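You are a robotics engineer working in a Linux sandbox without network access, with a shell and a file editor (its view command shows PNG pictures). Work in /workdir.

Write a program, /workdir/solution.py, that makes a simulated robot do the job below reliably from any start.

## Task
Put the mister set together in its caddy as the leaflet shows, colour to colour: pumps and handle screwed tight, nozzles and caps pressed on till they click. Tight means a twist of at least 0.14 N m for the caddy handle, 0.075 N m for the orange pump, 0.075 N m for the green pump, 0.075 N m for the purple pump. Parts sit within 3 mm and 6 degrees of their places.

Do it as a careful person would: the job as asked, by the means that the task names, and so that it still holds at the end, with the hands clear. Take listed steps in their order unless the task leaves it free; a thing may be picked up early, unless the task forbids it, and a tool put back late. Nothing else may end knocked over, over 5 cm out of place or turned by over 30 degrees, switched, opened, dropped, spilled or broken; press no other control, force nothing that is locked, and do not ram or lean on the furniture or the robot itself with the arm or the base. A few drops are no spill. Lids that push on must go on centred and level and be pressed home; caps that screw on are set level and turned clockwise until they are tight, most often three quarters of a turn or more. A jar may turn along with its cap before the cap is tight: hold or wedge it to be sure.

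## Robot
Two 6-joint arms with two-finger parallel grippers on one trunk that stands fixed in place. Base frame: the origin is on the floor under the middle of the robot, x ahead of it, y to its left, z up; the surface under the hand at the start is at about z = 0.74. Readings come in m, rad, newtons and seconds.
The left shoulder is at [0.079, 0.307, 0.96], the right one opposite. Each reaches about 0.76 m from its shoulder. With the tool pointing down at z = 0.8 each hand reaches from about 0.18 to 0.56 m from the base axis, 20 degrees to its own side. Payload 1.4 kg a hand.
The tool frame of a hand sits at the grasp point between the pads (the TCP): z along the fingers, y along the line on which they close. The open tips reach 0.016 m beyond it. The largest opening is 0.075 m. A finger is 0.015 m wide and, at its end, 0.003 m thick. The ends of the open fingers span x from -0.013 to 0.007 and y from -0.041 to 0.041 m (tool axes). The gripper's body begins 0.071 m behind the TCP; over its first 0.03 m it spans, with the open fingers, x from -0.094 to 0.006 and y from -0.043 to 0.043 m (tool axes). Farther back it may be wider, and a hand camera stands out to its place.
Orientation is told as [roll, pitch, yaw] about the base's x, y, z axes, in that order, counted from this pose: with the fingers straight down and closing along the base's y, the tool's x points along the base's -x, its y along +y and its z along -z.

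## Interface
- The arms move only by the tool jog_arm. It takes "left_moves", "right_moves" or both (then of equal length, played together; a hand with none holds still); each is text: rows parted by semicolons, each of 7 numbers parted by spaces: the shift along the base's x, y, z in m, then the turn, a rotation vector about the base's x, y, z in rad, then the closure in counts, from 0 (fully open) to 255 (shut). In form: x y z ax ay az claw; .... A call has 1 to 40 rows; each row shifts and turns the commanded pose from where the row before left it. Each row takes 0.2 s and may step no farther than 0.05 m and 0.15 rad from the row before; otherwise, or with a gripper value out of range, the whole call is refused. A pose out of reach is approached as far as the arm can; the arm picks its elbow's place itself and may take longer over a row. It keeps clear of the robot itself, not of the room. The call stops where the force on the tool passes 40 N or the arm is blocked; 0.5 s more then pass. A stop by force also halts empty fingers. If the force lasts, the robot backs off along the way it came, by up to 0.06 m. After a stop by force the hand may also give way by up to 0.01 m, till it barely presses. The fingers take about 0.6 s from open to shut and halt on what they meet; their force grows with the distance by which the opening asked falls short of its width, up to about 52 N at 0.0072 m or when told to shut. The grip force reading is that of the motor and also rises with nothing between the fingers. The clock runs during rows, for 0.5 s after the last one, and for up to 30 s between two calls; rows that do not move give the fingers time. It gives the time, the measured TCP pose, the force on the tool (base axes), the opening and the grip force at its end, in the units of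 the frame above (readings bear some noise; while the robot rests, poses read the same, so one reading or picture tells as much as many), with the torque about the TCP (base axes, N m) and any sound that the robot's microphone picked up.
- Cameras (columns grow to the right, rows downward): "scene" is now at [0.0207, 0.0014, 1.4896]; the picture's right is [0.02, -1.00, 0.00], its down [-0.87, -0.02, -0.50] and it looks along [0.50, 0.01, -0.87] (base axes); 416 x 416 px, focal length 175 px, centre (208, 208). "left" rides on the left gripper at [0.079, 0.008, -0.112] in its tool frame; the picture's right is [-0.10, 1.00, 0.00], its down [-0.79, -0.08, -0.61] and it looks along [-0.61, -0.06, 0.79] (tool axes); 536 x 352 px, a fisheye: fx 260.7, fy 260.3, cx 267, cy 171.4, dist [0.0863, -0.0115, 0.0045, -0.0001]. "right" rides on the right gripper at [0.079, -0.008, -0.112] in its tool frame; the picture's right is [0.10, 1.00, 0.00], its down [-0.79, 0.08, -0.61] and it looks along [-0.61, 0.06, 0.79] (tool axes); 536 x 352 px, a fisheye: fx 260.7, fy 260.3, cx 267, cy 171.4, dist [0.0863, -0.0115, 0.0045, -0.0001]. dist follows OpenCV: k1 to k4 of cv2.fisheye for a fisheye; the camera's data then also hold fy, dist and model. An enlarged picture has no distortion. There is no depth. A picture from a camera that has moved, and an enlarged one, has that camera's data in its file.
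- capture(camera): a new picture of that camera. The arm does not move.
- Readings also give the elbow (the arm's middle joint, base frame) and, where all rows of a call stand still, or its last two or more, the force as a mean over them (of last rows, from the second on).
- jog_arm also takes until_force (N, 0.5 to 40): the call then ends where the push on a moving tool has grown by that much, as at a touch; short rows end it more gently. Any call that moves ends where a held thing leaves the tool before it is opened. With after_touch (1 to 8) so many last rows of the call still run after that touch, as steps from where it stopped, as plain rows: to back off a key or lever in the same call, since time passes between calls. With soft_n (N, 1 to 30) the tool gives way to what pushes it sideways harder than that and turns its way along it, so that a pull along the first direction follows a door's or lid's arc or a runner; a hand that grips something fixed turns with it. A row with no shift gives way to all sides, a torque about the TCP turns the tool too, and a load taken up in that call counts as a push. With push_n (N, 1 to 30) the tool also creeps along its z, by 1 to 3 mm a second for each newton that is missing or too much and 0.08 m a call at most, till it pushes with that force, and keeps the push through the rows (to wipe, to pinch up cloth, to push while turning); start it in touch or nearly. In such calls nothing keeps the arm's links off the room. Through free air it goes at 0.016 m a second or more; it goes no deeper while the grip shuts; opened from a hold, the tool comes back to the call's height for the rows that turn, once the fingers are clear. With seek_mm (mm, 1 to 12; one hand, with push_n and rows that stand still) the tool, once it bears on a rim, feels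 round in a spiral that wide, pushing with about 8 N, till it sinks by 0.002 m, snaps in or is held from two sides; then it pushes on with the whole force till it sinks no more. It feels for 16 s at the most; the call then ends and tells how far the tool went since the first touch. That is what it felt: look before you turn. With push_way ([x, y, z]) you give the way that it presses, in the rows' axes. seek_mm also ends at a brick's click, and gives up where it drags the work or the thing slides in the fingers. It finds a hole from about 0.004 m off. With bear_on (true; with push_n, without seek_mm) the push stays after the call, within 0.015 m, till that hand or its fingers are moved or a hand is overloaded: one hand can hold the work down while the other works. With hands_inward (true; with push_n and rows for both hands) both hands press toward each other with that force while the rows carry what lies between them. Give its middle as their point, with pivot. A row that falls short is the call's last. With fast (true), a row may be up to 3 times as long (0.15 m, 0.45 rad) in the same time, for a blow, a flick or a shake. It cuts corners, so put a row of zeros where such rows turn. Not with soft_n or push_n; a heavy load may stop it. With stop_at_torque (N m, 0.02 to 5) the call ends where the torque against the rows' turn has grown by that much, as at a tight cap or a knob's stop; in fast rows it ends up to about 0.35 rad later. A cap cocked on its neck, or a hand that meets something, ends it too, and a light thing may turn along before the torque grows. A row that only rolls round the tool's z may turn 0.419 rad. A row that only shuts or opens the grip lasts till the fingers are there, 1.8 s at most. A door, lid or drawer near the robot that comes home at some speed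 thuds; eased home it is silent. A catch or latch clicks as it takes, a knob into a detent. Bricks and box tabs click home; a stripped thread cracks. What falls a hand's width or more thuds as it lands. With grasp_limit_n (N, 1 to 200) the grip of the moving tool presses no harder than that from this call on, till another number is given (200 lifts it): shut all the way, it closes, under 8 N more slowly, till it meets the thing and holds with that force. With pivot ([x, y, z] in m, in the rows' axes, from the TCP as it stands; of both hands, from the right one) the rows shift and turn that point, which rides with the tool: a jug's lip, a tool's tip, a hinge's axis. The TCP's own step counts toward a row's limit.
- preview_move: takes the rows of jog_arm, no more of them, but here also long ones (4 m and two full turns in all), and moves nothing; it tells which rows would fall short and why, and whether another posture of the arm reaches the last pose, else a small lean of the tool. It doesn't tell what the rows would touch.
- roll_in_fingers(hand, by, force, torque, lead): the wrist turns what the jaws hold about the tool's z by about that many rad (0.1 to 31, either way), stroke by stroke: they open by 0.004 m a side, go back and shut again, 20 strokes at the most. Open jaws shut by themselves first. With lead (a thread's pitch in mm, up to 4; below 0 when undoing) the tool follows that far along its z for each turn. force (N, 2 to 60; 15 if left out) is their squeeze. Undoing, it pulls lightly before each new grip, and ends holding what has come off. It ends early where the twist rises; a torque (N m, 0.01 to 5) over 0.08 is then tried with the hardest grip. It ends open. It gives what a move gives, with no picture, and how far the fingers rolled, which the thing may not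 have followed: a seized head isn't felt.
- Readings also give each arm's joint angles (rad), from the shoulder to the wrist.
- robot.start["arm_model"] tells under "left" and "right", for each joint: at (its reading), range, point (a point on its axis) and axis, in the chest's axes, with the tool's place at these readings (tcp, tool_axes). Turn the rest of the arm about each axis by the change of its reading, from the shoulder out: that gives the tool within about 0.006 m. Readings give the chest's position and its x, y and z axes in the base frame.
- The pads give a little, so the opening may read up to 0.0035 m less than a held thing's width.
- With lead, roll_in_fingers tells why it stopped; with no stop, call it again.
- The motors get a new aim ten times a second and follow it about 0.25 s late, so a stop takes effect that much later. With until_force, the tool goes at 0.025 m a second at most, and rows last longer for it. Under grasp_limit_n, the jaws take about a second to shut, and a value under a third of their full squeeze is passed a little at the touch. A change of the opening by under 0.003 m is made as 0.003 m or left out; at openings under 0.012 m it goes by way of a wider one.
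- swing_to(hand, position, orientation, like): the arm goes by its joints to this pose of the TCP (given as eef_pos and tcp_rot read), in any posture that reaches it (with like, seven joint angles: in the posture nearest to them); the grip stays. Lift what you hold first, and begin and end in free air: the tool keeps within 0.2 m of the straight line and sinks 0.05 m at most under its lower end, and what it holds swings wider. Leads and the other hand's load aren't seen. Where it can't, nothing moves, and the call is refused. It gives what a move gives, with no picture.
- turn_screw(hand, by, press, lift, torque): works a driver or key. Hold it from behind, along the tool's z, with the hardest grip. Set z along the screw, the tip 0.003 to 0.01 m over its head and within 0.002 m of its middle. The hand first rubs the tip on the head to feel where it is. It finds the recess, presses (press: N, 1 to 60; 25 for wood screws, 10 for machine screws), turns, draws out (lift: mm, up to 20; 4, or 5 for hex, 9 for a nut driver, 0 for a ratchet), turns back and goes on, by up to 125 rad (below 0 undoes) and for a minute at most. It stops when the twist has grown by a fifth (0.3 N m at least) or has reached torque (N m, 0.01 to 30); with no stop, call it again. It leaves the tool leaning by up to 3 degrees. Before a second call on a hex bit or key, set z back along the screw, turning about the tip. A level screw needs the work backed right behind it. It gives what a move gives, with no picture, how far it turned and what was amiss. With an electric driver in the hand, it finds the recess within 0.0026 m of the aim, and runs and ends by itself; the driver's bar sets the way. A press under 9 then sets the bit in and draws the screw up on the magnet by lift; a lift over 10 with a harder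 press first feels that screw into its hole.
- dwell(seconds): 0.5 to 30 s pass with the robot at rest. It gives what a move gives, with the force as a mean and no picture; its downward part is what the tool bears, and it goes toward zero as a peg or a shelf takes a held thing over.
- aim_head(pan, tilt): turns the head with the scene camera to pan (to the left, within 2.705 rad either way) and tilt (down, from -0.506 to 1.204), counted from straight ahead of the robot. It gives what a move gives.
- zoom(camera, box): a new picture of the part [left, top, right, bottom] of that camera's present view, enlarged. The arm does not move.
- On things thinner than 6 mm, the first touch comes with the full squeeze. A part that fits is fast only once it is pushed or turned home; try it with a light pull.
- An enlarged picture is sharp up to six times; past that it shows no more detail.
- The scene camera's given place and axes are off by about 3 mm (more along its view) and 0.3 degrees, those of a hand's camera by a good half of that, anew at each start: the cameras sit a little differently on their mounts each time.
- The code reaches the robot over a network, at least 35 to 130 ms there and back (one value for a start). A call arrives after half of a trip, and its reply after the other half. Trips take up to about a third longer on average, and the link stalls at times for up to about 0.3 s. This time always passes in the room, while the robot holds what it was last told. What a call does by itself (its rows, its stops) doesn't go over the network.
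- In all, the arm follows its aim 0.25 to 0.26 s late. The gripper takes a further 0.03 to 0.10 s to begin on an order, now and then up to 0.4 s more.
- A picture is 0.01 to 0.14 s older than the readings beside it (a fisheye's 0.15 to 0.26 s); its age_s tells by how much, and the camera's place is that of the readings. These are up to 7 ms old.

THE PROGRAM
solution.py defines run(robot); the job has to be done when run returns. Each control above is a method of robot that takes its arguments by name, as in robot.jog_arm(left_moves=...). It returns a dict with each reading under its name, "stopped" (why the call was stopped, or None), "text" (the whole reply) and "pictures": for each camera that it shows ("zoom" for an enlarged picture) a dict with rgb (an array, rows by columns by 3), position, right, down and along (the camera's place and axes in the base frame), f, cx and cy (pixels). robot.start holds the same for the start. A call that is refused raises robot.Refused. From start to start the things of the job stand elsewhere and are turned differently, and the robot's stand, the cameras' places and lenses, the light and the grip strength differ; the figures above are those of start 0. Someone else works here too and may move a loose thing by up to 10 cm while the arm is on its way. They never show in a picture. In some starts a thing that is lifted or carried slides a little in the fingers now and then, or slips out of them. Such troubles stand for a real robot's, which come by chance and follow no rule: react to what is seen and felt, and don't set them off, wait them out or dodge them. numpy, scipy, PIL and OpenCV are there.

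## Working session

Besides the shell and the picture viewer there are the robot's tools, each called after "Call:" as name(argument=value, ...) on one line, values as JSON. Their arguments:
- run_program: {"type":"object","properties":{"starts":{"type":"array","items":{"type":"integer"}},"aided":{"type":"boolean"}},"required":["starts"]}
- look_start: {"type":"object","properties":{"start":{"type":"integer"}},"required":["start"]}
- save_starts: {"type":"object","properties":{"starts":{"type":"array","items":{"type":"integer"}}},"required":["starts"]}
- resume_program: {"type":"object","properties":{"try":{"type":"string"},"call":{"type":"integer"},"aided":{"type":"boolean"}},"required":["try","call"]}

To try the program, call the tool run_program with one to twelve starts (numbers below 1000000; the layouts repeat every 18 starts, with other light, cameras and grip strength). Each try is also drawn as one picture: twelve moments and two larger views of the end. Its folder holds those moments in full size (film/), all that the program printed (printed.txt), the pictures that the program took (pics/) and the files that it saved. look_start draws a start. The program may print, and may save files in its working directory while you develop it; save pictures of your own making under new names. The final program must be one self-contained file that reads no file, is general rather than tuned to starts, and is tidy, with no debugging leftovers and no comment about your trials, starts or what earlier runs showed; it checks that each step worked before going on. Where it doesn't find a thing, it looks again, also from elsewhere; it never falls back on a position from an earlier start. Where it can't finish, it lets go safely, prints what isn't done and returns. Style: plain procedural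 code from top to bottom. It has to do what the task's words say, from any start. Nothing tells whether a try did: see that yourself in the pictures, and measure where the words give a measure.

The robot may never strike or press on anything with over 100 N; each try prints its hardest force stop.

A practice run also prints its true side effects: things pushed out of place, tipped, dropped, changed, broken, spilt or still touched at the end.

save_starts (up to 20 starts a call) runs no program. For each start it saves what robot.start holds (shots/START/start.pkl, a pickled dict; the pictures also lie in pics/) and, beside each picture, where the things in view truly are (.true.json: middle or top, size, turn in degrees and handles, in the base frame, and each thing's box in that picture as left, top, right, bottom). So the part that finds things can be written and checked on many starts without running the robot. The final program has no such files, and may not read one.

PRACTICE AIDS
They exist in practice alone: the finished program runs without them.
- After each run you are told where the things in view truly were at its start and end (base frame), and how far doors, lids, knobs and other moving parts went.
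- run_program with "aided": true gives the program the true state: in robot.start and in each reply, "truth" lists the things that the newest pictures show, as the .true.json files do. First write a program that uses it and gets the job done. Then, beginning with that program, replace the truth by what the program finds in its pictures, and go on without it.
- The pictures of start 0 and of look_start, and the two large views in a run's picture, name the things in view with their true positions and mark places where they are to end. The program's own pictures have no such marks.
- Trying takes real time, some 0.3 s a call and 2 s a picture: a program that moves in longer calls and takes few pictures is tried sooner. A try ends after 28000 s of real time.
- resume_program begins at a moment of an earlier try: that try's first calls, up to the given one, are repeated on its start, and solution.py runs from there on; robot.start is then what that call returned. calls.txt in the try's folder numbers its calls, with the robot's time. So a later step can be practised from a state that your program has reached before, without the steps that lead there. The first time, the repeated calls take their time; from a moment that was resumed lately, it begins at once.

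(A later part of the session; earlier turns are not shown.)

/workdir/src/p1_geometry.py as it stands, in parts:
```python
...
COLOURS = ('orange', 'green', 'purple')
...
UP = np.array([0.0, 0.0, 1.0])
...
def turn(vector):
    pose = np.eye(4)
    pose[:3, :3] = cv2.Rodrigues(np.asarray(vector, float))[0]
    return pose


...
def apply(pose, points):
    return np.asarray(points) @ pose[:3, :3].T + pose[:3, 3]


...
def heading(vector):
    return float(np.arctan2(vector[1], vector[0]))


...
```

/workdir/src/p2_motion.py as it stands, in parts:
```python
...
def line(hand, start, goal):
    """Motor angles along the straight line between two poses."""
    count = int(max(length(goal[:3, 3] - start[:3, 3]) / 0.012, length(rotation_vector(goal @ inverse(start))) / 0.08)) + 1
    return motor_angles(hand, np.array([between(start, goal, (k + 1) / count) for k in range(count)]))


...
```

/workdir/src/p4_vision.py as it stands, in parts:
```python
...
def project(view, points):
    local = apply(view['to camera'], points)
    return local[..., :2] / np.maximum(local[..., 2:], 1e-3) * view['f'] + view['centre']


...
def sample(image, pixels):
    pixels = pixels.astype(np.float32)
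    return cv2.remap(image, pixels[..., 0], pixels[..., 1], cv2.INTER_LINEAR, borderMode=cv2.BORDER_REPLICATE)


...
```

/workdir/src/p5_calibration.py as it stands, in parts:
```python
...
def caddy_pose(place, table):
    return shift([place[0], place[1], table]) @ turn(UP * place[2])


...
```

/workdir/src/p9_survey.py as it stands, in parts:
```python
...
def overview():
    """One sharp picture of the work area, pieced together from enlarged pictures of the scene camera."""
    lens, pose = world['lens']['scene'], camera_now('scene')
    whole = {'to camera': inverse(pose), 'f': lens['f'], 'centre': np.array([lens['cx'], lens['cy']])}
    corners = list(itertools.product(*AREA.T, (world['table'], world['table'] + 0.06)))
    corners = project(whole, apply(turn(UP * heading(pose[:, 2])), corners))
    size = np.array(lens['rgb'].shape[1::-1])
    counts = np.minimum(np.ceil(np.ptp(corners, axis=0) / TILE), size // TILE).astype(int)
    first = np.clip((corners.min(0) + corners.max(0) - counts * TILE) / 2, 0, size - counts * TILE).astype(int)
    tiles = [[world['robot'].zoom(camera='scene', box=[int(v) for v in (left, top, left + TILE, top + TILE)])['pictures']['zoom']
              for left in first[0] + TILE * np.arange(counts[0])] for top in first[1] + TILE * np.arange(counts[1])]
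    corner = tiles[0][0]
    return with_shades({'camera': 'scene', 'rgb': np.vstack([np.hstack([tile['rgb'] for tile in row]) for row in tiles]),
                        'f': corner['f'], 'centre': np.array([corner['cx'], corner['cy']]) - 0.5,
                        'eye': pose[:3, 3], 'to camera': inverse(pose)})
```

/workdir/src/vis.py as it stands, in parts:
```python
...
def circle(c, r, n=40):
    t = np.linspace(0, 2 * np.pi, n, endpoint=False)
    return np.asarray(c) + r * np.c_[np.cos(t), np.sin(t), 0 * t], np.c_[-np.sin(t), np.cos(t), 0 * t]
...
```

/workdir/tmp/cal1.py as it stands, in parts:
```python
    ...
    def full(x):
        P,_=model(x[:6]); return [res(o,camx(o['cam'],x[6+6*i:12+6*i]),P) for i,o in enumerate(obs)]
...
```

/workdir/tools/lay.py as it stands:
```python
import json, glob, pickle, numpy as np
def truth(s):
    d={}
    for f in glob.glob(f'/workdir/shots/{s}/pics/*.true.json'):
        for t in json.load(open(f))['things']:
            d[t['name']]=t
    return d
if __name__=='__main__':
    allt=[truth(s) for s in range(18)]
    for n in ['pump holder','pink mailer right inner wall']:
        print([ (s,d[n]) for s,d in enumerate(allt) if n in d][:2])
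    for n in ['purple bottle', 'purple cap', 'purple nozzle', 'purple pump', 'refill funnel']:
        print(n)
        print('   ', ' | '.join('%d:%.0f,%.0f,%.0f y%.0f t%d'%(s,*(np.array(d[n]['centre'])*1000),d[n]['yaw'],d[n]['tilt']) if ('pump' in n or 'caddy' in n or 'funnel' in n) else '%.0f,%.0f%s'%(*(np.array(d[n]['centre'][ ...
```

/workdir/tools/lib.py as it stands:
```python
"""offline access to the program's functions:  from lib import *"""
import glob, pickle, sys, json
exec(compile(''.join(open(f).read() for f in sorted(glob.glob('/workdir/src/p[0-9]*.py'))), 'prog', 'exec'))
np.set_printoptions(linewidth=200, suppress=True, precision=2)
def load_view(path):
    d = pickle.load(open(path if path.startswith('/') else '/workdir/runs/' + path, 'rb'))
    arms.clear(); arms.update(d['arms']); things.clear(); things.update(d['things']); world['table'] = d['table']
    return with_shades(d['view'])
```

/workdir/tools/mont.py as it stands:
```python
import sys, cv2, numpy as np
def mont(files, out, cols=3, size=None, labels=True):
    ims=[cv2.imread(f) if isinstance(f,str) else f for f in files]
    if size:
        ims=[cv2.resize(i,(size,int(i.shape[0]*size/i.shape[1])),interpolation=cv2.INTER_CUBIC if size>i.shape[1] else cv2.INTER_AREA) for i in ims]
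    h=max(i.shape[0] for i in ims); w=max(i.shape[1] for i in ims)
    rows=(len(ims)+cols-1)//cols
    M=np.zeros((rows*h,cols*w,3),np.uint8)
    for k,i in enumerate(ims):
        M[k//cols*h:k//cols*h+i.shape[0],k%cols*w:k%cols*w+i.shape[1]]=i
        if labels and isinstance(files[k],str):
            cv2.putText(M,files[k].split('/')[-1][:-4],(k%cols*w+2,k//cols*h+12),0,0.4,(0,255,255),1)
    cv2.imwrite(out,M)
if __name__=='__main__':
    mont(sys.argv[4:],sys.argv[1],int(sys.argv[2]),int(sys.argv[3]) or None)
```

View /workdir/tmp/m.png

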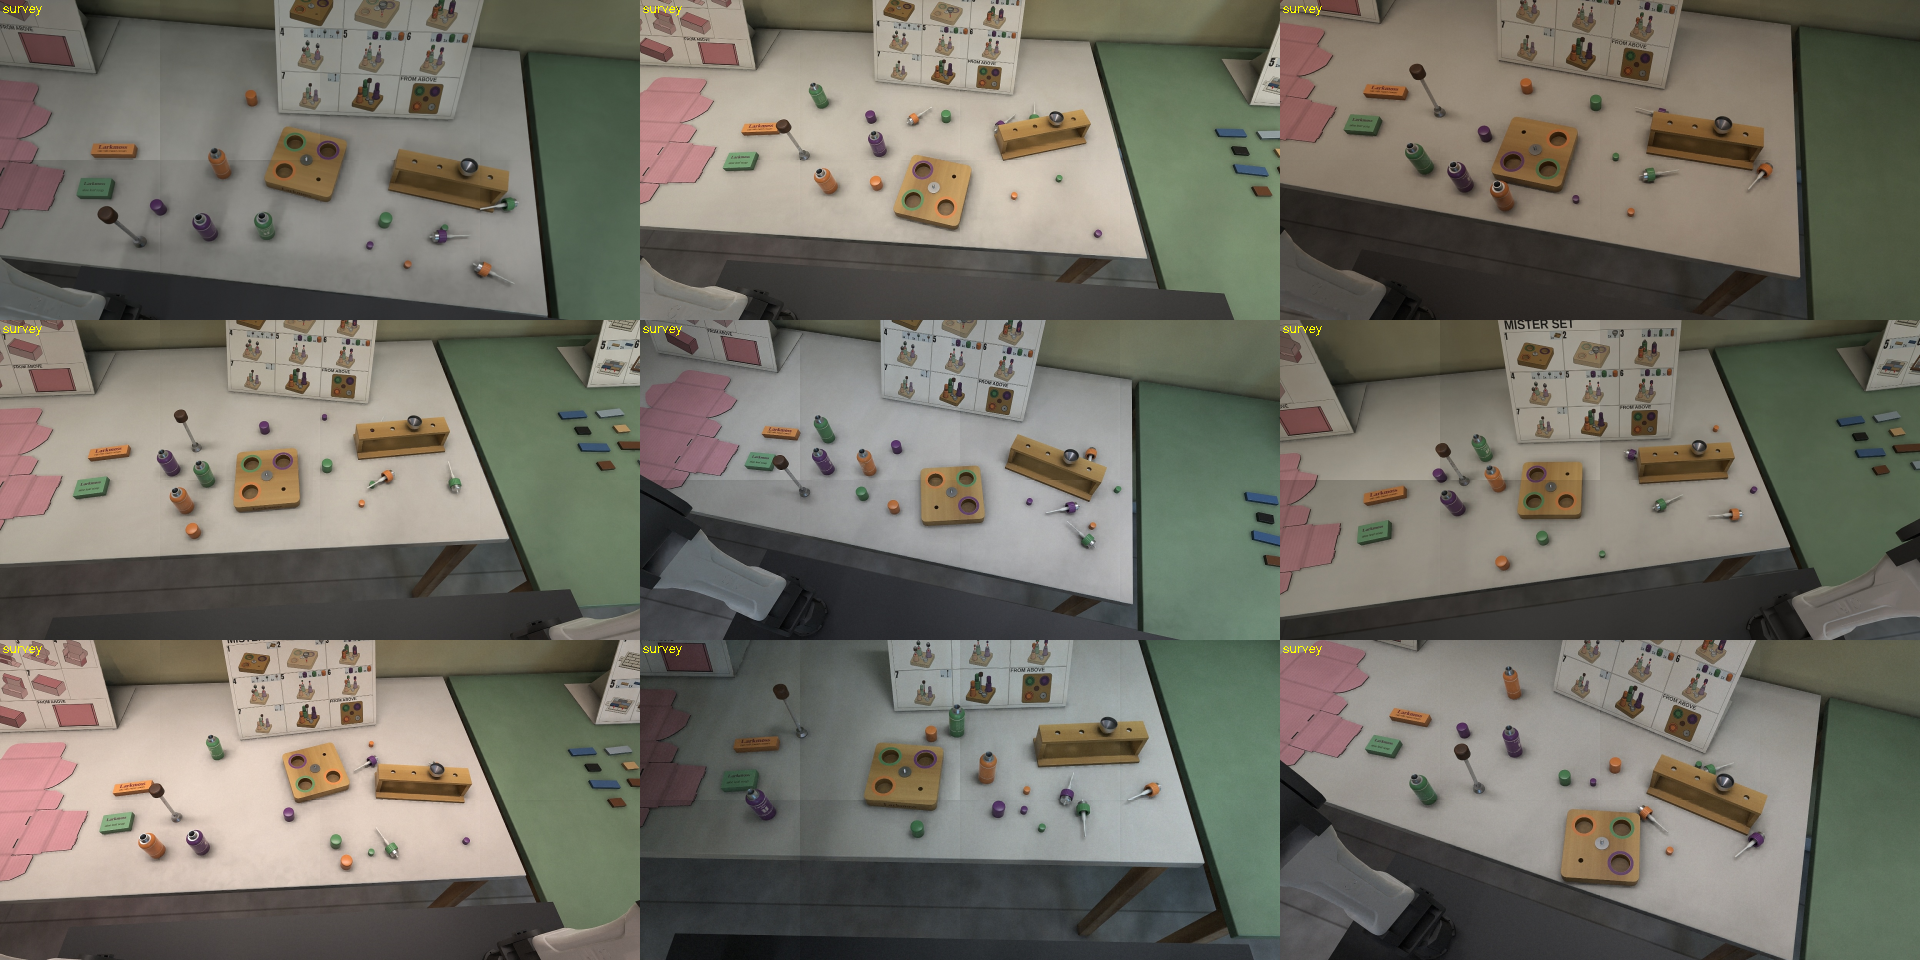

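View /workdir/runs/033_start28/survey.jpg

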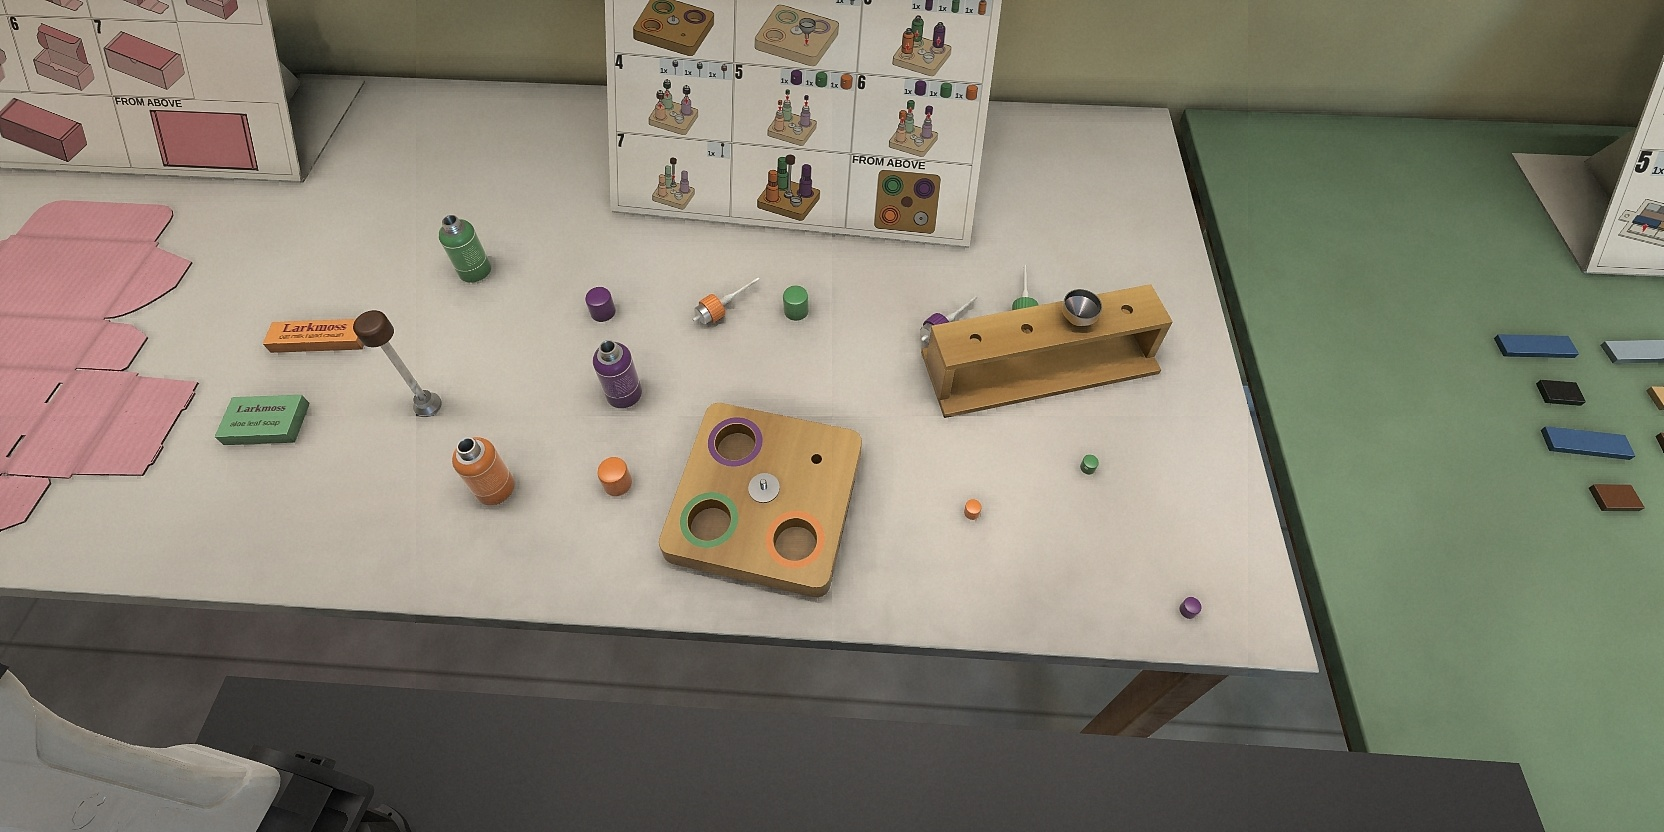

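```bash
cd /workdir && python3 tools/mont.py tmp/m.png 3 640 runs/032_start1[89]/survey.jpg runs/032_start2[1-6]/survey.jpg runs/032_start20/survey.jpg; python3 - <<'E'
import pickle
d=pickle.load(open('/workdir/runs/033_start28/survey.pkl','rb'))
for n,t in d['truth'].items(): print(n,{k:v for k,v in t.items() if k not in('name','box')})
E
```

```text
bamboo caddy {'centre': [0.365, 0.088, 0.76], 'size': [0.152, 0.152, 0.041], 'yaw': -10.0, 'tilt': 0, 'foot_top_z': [0.74, 0.781]}
orange bottle {'centre': [0.363, 0.342, 0.782], 'size': [0.036, 0.036, 0.084], 'yaw': 91.0, 'tilt': 0, 'foot_top_z': [0.74, 0.824]}
green bottle {'centre': [0.617, 0.442, 0.782], 'size': [0.036, 0.036, 0.084], 'yaw': 103.0, 'tilt': 0, 'foot_top_z': [0.74, 0.824]}
purple bottle {'centre': [0.471, 0.243, 0.782], 'size': [0.036, 0.036, 0.084], 'yaw': 89.0, 'tilt': 0, 'foot_top_z': [0.74, 0.824]}
refill funnel {'centre': [0.54, -0.201, 0.813], 'size': [0.036, 0.036, 0.041], 'yaw': -164.0, 'tilt': 0, 'foot_top_z': [0.793, 0.834]}
caddy handle {'centre': [0.445, 0.435, 0.812], 'size': [0.028, 0.028, 0.144], 'yaw': -143.0, 'tilt': 0, 'foot_top_z': [0.74, 0.884]}
orange nozzle {'centre': [0.366, -0.101, 0.747], 'size': [0.014, 0.014, 0.014], 'yaw': 45.0, 'tilt': 0, 'foot_top_z': [0.74, 0.754]}
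orange cap {'centre': [0.375, 0.229, 0.754], 'size': [0.027, 0.027, 0.029], 'yaw': -110.0, 'tilt': 0, 'foot_top_z': [0.74, 0.769]}
green pump {'centre': [0.609, -0.166, 0.753], 'size': [0.027, 0.027, 0.087], 'yaw': -94.0, 'tilt': 90, 'foot_top_z': [0.735, 0.772]}
green nozzle {'centre': [0.417, -0.212, 0.747], 'size': [0.014, 0.014, 0.014], 'yaw': -128.0, 'tilt': 0, 'foot_top_z': [0.74, 0.754]}
green cap {'centre': [0.584, 0.079, 0.754], 'size': [0.027, 0.027, 0.029], 'yaw': 42.0, 'tilt': 0, 'foot_top_z': [0.74, 0.769]}
purple pump {'centre': [0.576, -0.084, 0.752], 'size': [0.027, 0.027, 0.087], 'yaw': 38.0, 'tilt': 87, 'foot_top_z': [0.733, 0.772]}
purple nozzle {'centre': [0.289, -0.281, 0.747], 'size': [0.014, 0.014, 0.014], 'yaw': 38.0, 'tilt': 0, 'foot_top_z': [0.74, 0.754]}
purple cap {'centre': [0.57, 0.287, 0.754], 'size': [0.027, 0.027, 0.029], 'yaw': 40.0, 'tilt': 0, 'foot_top_z': [0.74, 0.769]}
soap box {'centre': [0.415, 0.585, 0.748], 'size': [0.068, 0.044, 0.017], 'yaw': -84.0, 'tilt': 0, 'foot_top_z': [0.74, 0.757]}
pink mailer right inner wall {'centre': [0.405, 0.706, 0.741], 'handles': [[0.405, 0.682, 0.741]], 'moves': 'turns', 'axis': [-1.0, 0.0, 0.0], 'pivot': [0.405, 0.737, 0.741], 'now': 0.0, 'shut_open': [90.0, 0.0]}
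pump holder {'centre': [0.533, -0.176, 0.775], 'size': [0.23, 0.08, 0.07], 'yaw': -74.0, 'tilt': 0, 'foot_top_z': [0.74, 0.81]}
pink mailer right front ear {'centre': [0.319, 0.785, 0.741], 'handles': [[0.323, 0.765, 0.741]], 'moves': 'turns', 'axis': [-1.0, 0.0, 0.0], 'pivot': [0.317, 0.81, 0.741], 'now': -0.0, 'shut_open': [90.0, 0.0]}
orange pump {'centre': [0.585, 0.154, 0.753], 'size': [0.027, 0.027, 0.087], 'yaw': -46.0, 'tilt': 90, 'foot_top_z': [0.74, 0.767]}
```

View /workdir/tmp/m.png

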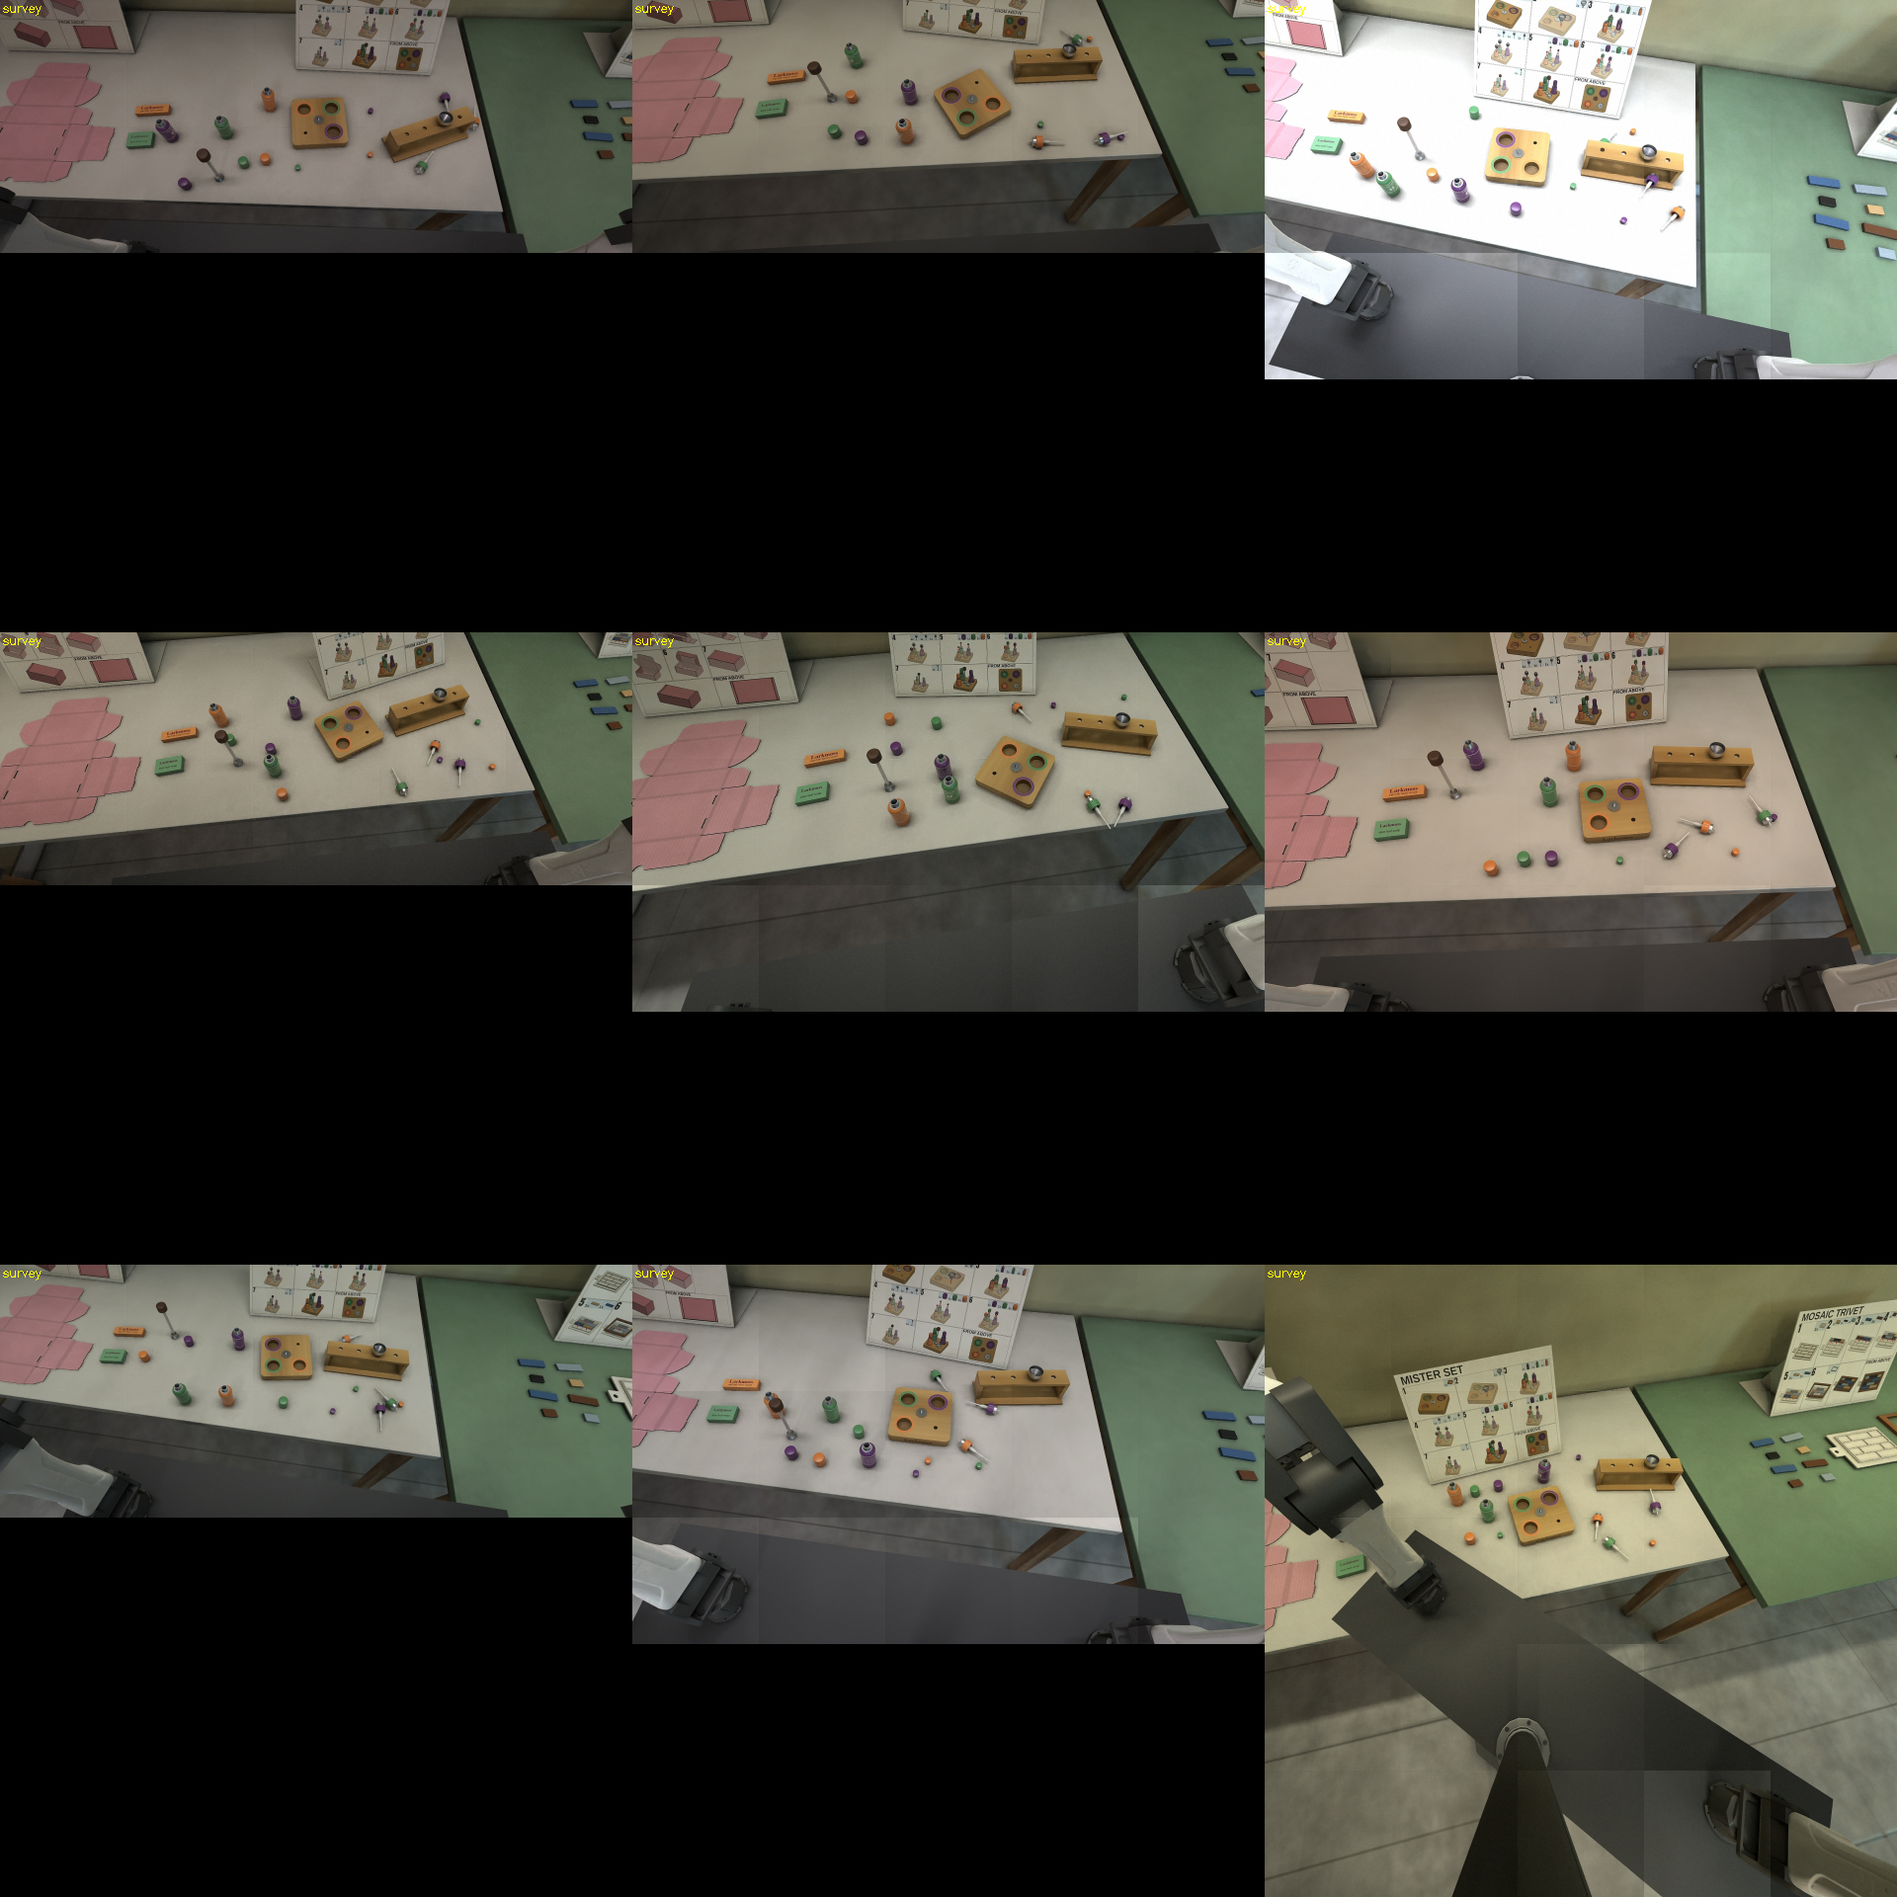

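```bash
cd /workdir
cat > tmp/s1.py <<'E'
import sys; sys.path.insert(0,'/workdir/tools')
from lib import *
import lay
def surv(s):
    f=glob.glob('/workdir/runs/03[23]_start%d/survey.pkl'%s)[0]
    v=load_view(f); v['truth']=pickle.load(open(f,'rb'))['truth']; return v
if __name__=='__main__':
    for s in range(18,36):
        v=surv(s); print(s,[(n,t['centre'],t['size'],t['yaw'],t['tilt']) for n,t in v['truth'].items() if 'eaflet' in n or 'cream' in n])
    for s in range(18):
        t=lay.truth(s); print(s,[(n,x['centre'],x['size'],x['yaw'],x['tilt']) for n,x in t.items() if 'eaflet' in n])
    print(json.dumps(pickle.load(open('/workdir/shots/0/start.pkl','rb'))['arm_model']['left']['range']))
E
python3 tmp/s1.py | cut -c1-220
```

```text
18 []
19 []
20 [('hand cream box', [0.099, 0.629, 0.748], [0.095, 0.028, 0.017], -39.0, 0)]
21 []
22 []
23 []
24 []
25 []
26 []
27 []
28 []
29 []
30 []
31 []
32 []
33 []
34 []
35 []
0 []
1 []
2 [('mister leaflet', [0.552, 0.515, 0.873], [0.42, 0.193, 0.265], -39.0, 0)]
3 []
4 []
5 []
6 []
7 []
8 []
9 []
10 []
11 []
12 []
13 []
14 []
15 []
16 []
17 []
[[-2.58309, 3.01942], [-1.53589, 2.05949], [0.0, 0.0], [0.03491, 3.05433], [-1.53589, 1.53589], [0.03491, 3.10669], [-2.05949, 2.05949]]
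```

```bash
cd /workdir && cat > tmp/s2.py <<'E'
import sys; sys.path.insert(0,'/workdir/tmp')
from s1 import *
v=surv(20)
P=caddy_pose([.552,.515,np.radians(-39+90)],.74)  # x away from robot
im=v['rgb'][...,::-1].copy()
im=np.clip(im*1.4,0,255).astype(np.uint8)
for x in(-.0965,.0965):
  for y in(-.21,.21):
    for z in(0,.265):
      u=project(v,apply(P,[x,y,z])); cv2.circle(im,tuple(int(k) for k in u),3,(0,0,255),-1)
a=cv2.resize(im[200:800,380:1080],None,fx=1.3,fy=1.3,interpolation=cv2.INTER_CUBIC)
# rack closeups
outs=[]
for s in (18,34,27,31):
    v=surv(s); t=v['truth']['pump holder']; R=caddy_pose([*t['centre'][:2],np.radians(t['yaw'])],.74)
    u=project(v,t['centre']).astype(int); im=np.clip(v['rgb'][...,::-1]*1.5,0,255).astype(np.uint8)
    c=im[u[1]-100:u[1]+95,u[0]-170:u[0]+170]; outs.append(cv2.resize(c,None,fx=2,fy=2,interpolation=cv2.INTER_CUBIC))
b=np.vstack([np.hstack(outs[:2]),np.hstack(outs[2:])])
cv2.imwrite('/workdir/tmp/m.png',np.hstack([a,b]))
E
python3 tmp/s2.py
```

```text
Traceback (most recent call last):
  File "/workdir/tmp/s2.py", line 15, in <module>
    v=surv(s); t=v['truth']['pump holder']; R=caddy_pose([*t['centre'][:2],np.radians(t['yaw'])],.74)
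                 ~~~~~~~~~~^^^^^^^^^^^^^^^
KeyError: 'pump holder'
```

View /workdir/tmp/m.png

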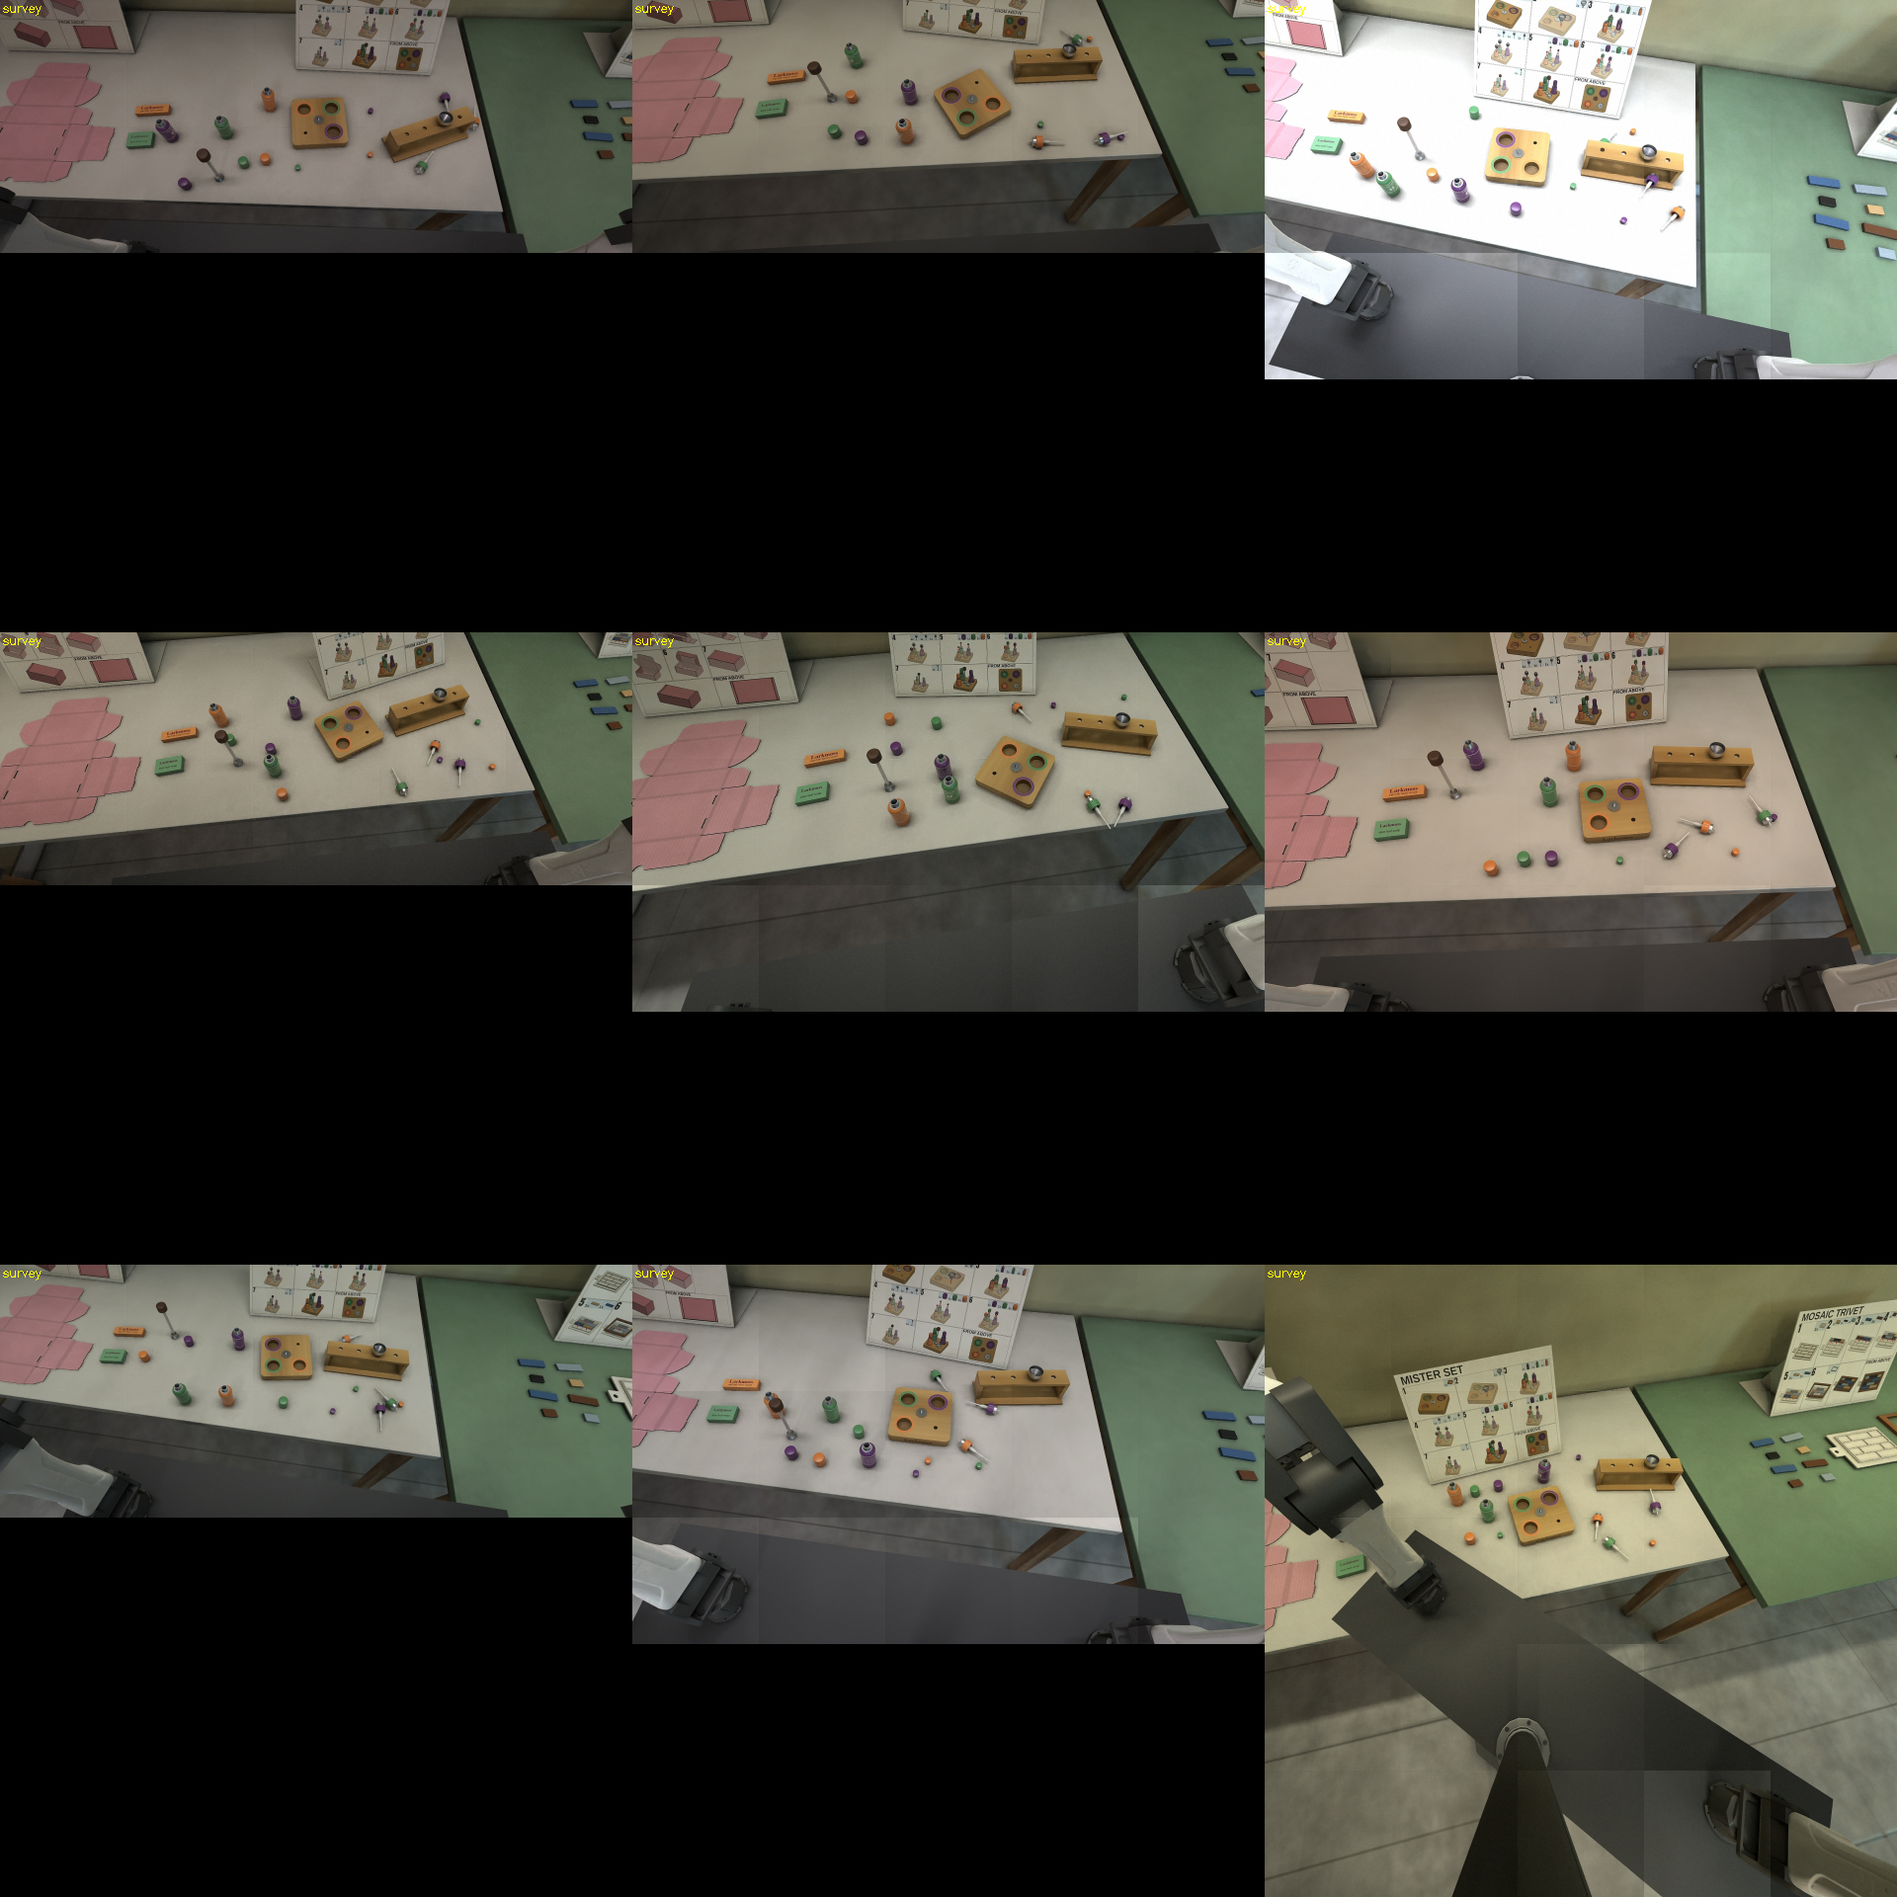

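```bash
cd /workdir && sed -i "s/t=v\['truth'\]\['pump holder'\]; R=.*/t=v['truth']['refill funnel']/; s/u\[1\]-100:u\[1\]+95,u\[0\]-170:u\[0\]+170/u[1]-55:u[1]+140,u[0]-190:u[0]+120/" tmp/s2.py && python3 tmp/s2.py && python3 -c "
import cv2; i=cv2.imread('/workdir/tmp/m.png'); cv2.imwrite('/workdir/tmp/m.png',cv2.resize(i,None,fx=.8,fy=.8,interpolation=cv2.INTER_AREA)); print(i.shape)"
```

```text
(780, 2150, 3)
```

View /workdir/tmp/m.png

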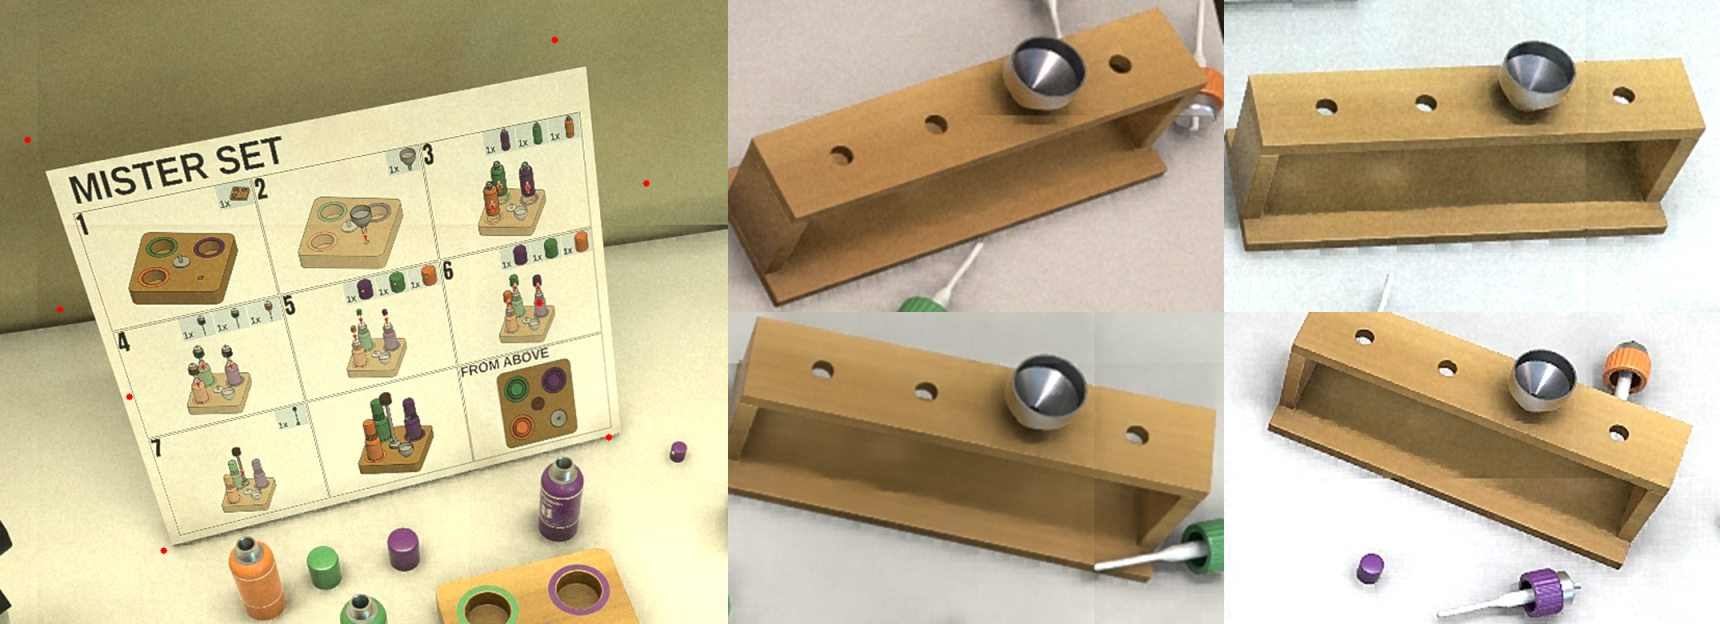

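```bash
cd /workdir && cat > tmp/s3.py <<'E'
import sys; sys.path.insert(0,'/workdir/tmp')
from s1 import *
v=surv(20)
px=lambda p: np.array(p)/1.04+[380,200]-.5
c=px([(47,171),(586,67),(619,434),(172,544)])
def model(x):
    P=caddy_pose(x[:3],.74)@turn([0,x[3],0]); return P,apply(P,[(0,.21,x[4]),(0,-.21,x[4]),(0,-.21,0),(0,.21,0)])
r=least_squares(lambda x:(project(v,model(x)[1])-c).ravel(),[.5,.45,.89,.4,.297]); print(r.x*[1,1,57.3,57.3,1000],r.fun)
H=cv2.getPerspectiveTransform(c.astype('f4'),np.float32([(210,r.x[4]*1e3),(-210,r.x[4]*1e3),(-210,0),(210,0)]))
g=px([(74,213),(252,178),(419,143),(579,112),(113,331),(281,297),(440,261),(590,227),(148,437),(306,403),(457,366),(601,332),(179,534),(330,497),(473,460),(610,425)])
print(cv2.perspectiveTransform(g[None].astype('f4'),H)[0].reshape(4,4,2).round(0).transpose(2,0,1))
# rack
def rackpts(p):
    w,t,b,pw,pt=p
    return dict(tl_far=(-.115,w,.07),tl=(-.115,-w,.07),tr=(.115,-w,.07),tr_far=(.115,w,.07),bl=(-.115,-.04,b),br=(.115,-.04,b),bl0=(-.115,-.04,0),tl_low=(-.115,-w,.07-t),post_in=(-.115+pt,-pw,b),post_out=(-.115,-pw,b))
obs={34:((1224,0),dict(tl_far=(1250,75),tl=(1260,148),tr=(1704,128),tr_far=(1681,58),bl=(1244,244),br=(1667,228),bl0=(1247,251),tl_low=(1261,156),post_in=(1262,217),post_out=(1243,218))),
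     18:((728,0),dict(tl_far=(752,143),tl=(795,218),tr=(1207,80),tr_far=(1158,8),bl=(779,301),br=(1166,170),post_out=(768,272)))}
V={s:surv(s) for s in obs}
def res(x):
    out=[]
    for k,(s,(o,d)) in enumerate(obs.items()):
        v=V[s]; u=project(v,v['truth']['refill funnel']['centre']).astype(int); P=caddy_pose(x[5+3*k:8+3*k],.74); m=rackpts(x[:5])
        for n,p in d.items(): out.append(project(v,apply(P,m[n]))-((np.array(p)-o+.5)/1.6-.5+u-[190,55]))
    return np.ravel(out)
x0=[.025,.006,.006,.025,.01]+[k for s in obs for k in (*V[s]['truth']['refill funnel']['centre'][:2],-1.5)]
r=least_squares(res,x0); print(r.x[:5]*1000,r.x[5:],r.fun.std())
E
python3 tmp/s3.py
```

```text
[  0.5    0.44  50.66  28.69 303.79] [ 0.16 -0.67  0.2   0.62 -1.71 -0.03  1.18  0.54]
[[[ 201.   66.  -68. -201.]
  [ 201.   66.  -69. -201.]
  [ 201.   67.  -68. -202.]
  [ 202.   66.  -69. -202.]]

 [[ 273.  273.  274.  273.]
  [ 185.  183.  184.  186.]
  [  97.   95.   96.   97.]
  [   7.    7.    9.   11.]]]
[23.12  7.87  8.38 22.53 11.41] [ 0.61 -0.28 -1.5   0.45 -0.31 -1.18] 1.2896762994289748
```

```bash
cd /workdir && cat > tmp/s4.py <<'E'
import sys; sys.path.insert(0,'/workdir/tmp')
from s1 import *
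img=np.full((900,1400,3),255,np.uint8)
col=dict(orange=(0,128,255),green=(0,160,0),purple=(160,0,160),wood=(0,200,200),knob=(0,0,0),soap=(120,220,120),rack=(0,120,120))
rng=np.random.default_rng(0)
for s in range(18,36):
    v=surv(s); T=v['truth']; sm=v['smooth']
    pan=heading(v['to camera'][2,:3])
    g=apply(turn(UP*pan),np.c_[rng.uniform(.35,.65,3000),rng.uniform(-.35,.35,3000),np.full(3000,.74)])
    t=sample(sm,project(v,g)[None])[0]; white=np.median(t,0)
    print(s,white.round(0),end=' | ')
    def put(k,p,r):
        u=project(v,p)+rng.uniform(-r,r,(30,2)); c=np.log((sample(sm,u[None])[0]+4)/(white+4))
        a=c[:,0]-c[:,1]; b=c[:,1]-c[:,2]; l=c.mean(1)
        for x,y,z in zip(a,b,l):
            cv2.circle(img,(int(300+x*250),int(500-y*250)),1,col[k],-1)
            cv2.circle(img,(int(1100+np.arctan2(y,x)*90),int(200-z*250)),1,col[k],-1)
    for n,t in T.items():
        w=n.split()
        if w[0] in COLOURS and w[1] in('cap','bottle'): put(w[0],np.array(t['centre'])-UP*(.01 if w[1]=='bottle' else 0),9)
        if n=='caddy handle': put('knob',np.array(t['centre'])+UP*.06,9)
        if n=='soap box': put('soap',t['centre'],9)
        if n=='bamboo caddy':
            P=caddy_pose([*t['centre'][:2],np.radians(t['yaw'])],.74)
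            for p in((.05,0,.026),(0,.05,.026),(-.05,0,.026),(0,-.05,.026)): put('wood',apply(P,p),6)
        if n=='pump holder': put('rack',np.array(t['centre'])-UP*.02,12)
for k in range(-4,5):
    cv2.line(img,(300+k*125,0),(300+k*125,900),(200,200,200) if k else (0,0,0)) if k<4 else 0; cv2.line(img,(0,500+k*125),(780,500+k*125),(200,200,200) if k else (0,0,0))
    cv2.line(img,(800,200+k*125),(1400,200+k*125),(200,200,200) if k else (0,0,0))
for k in range(-3,4): cv2.line(img,(1100+k*90,0),(1100+k*90,900),(200,200,200) if k else (0,0,0))
cv2.imwrite('/workdir/tmp/m.png',img)
E
python3 tmp/s4.py
```

```text
18 [133. 124. 116.] | 19 [145. 137. 120.] | 20 [178. 169. 136.] | 21 [254. 253. 253.] | 22 [158. 150. 133.] | 23 [163. 160. 143.] | 24 [180. 164. 144.] | 25 [156. 154. 141.] | 26 [165. 160. 153.] | 27 [129. 126. 121.] | 28 [192. 182. 168.] | 29 [140. 127. 111.] | 30 [180. 171. 158.] | 31 [157. 155. 156.] | 32 [141. 133. 122.] | 33 [216. 197. 184.] | 34 [130. 125. 122.] | 35 [156. 151. 146.] | 
```

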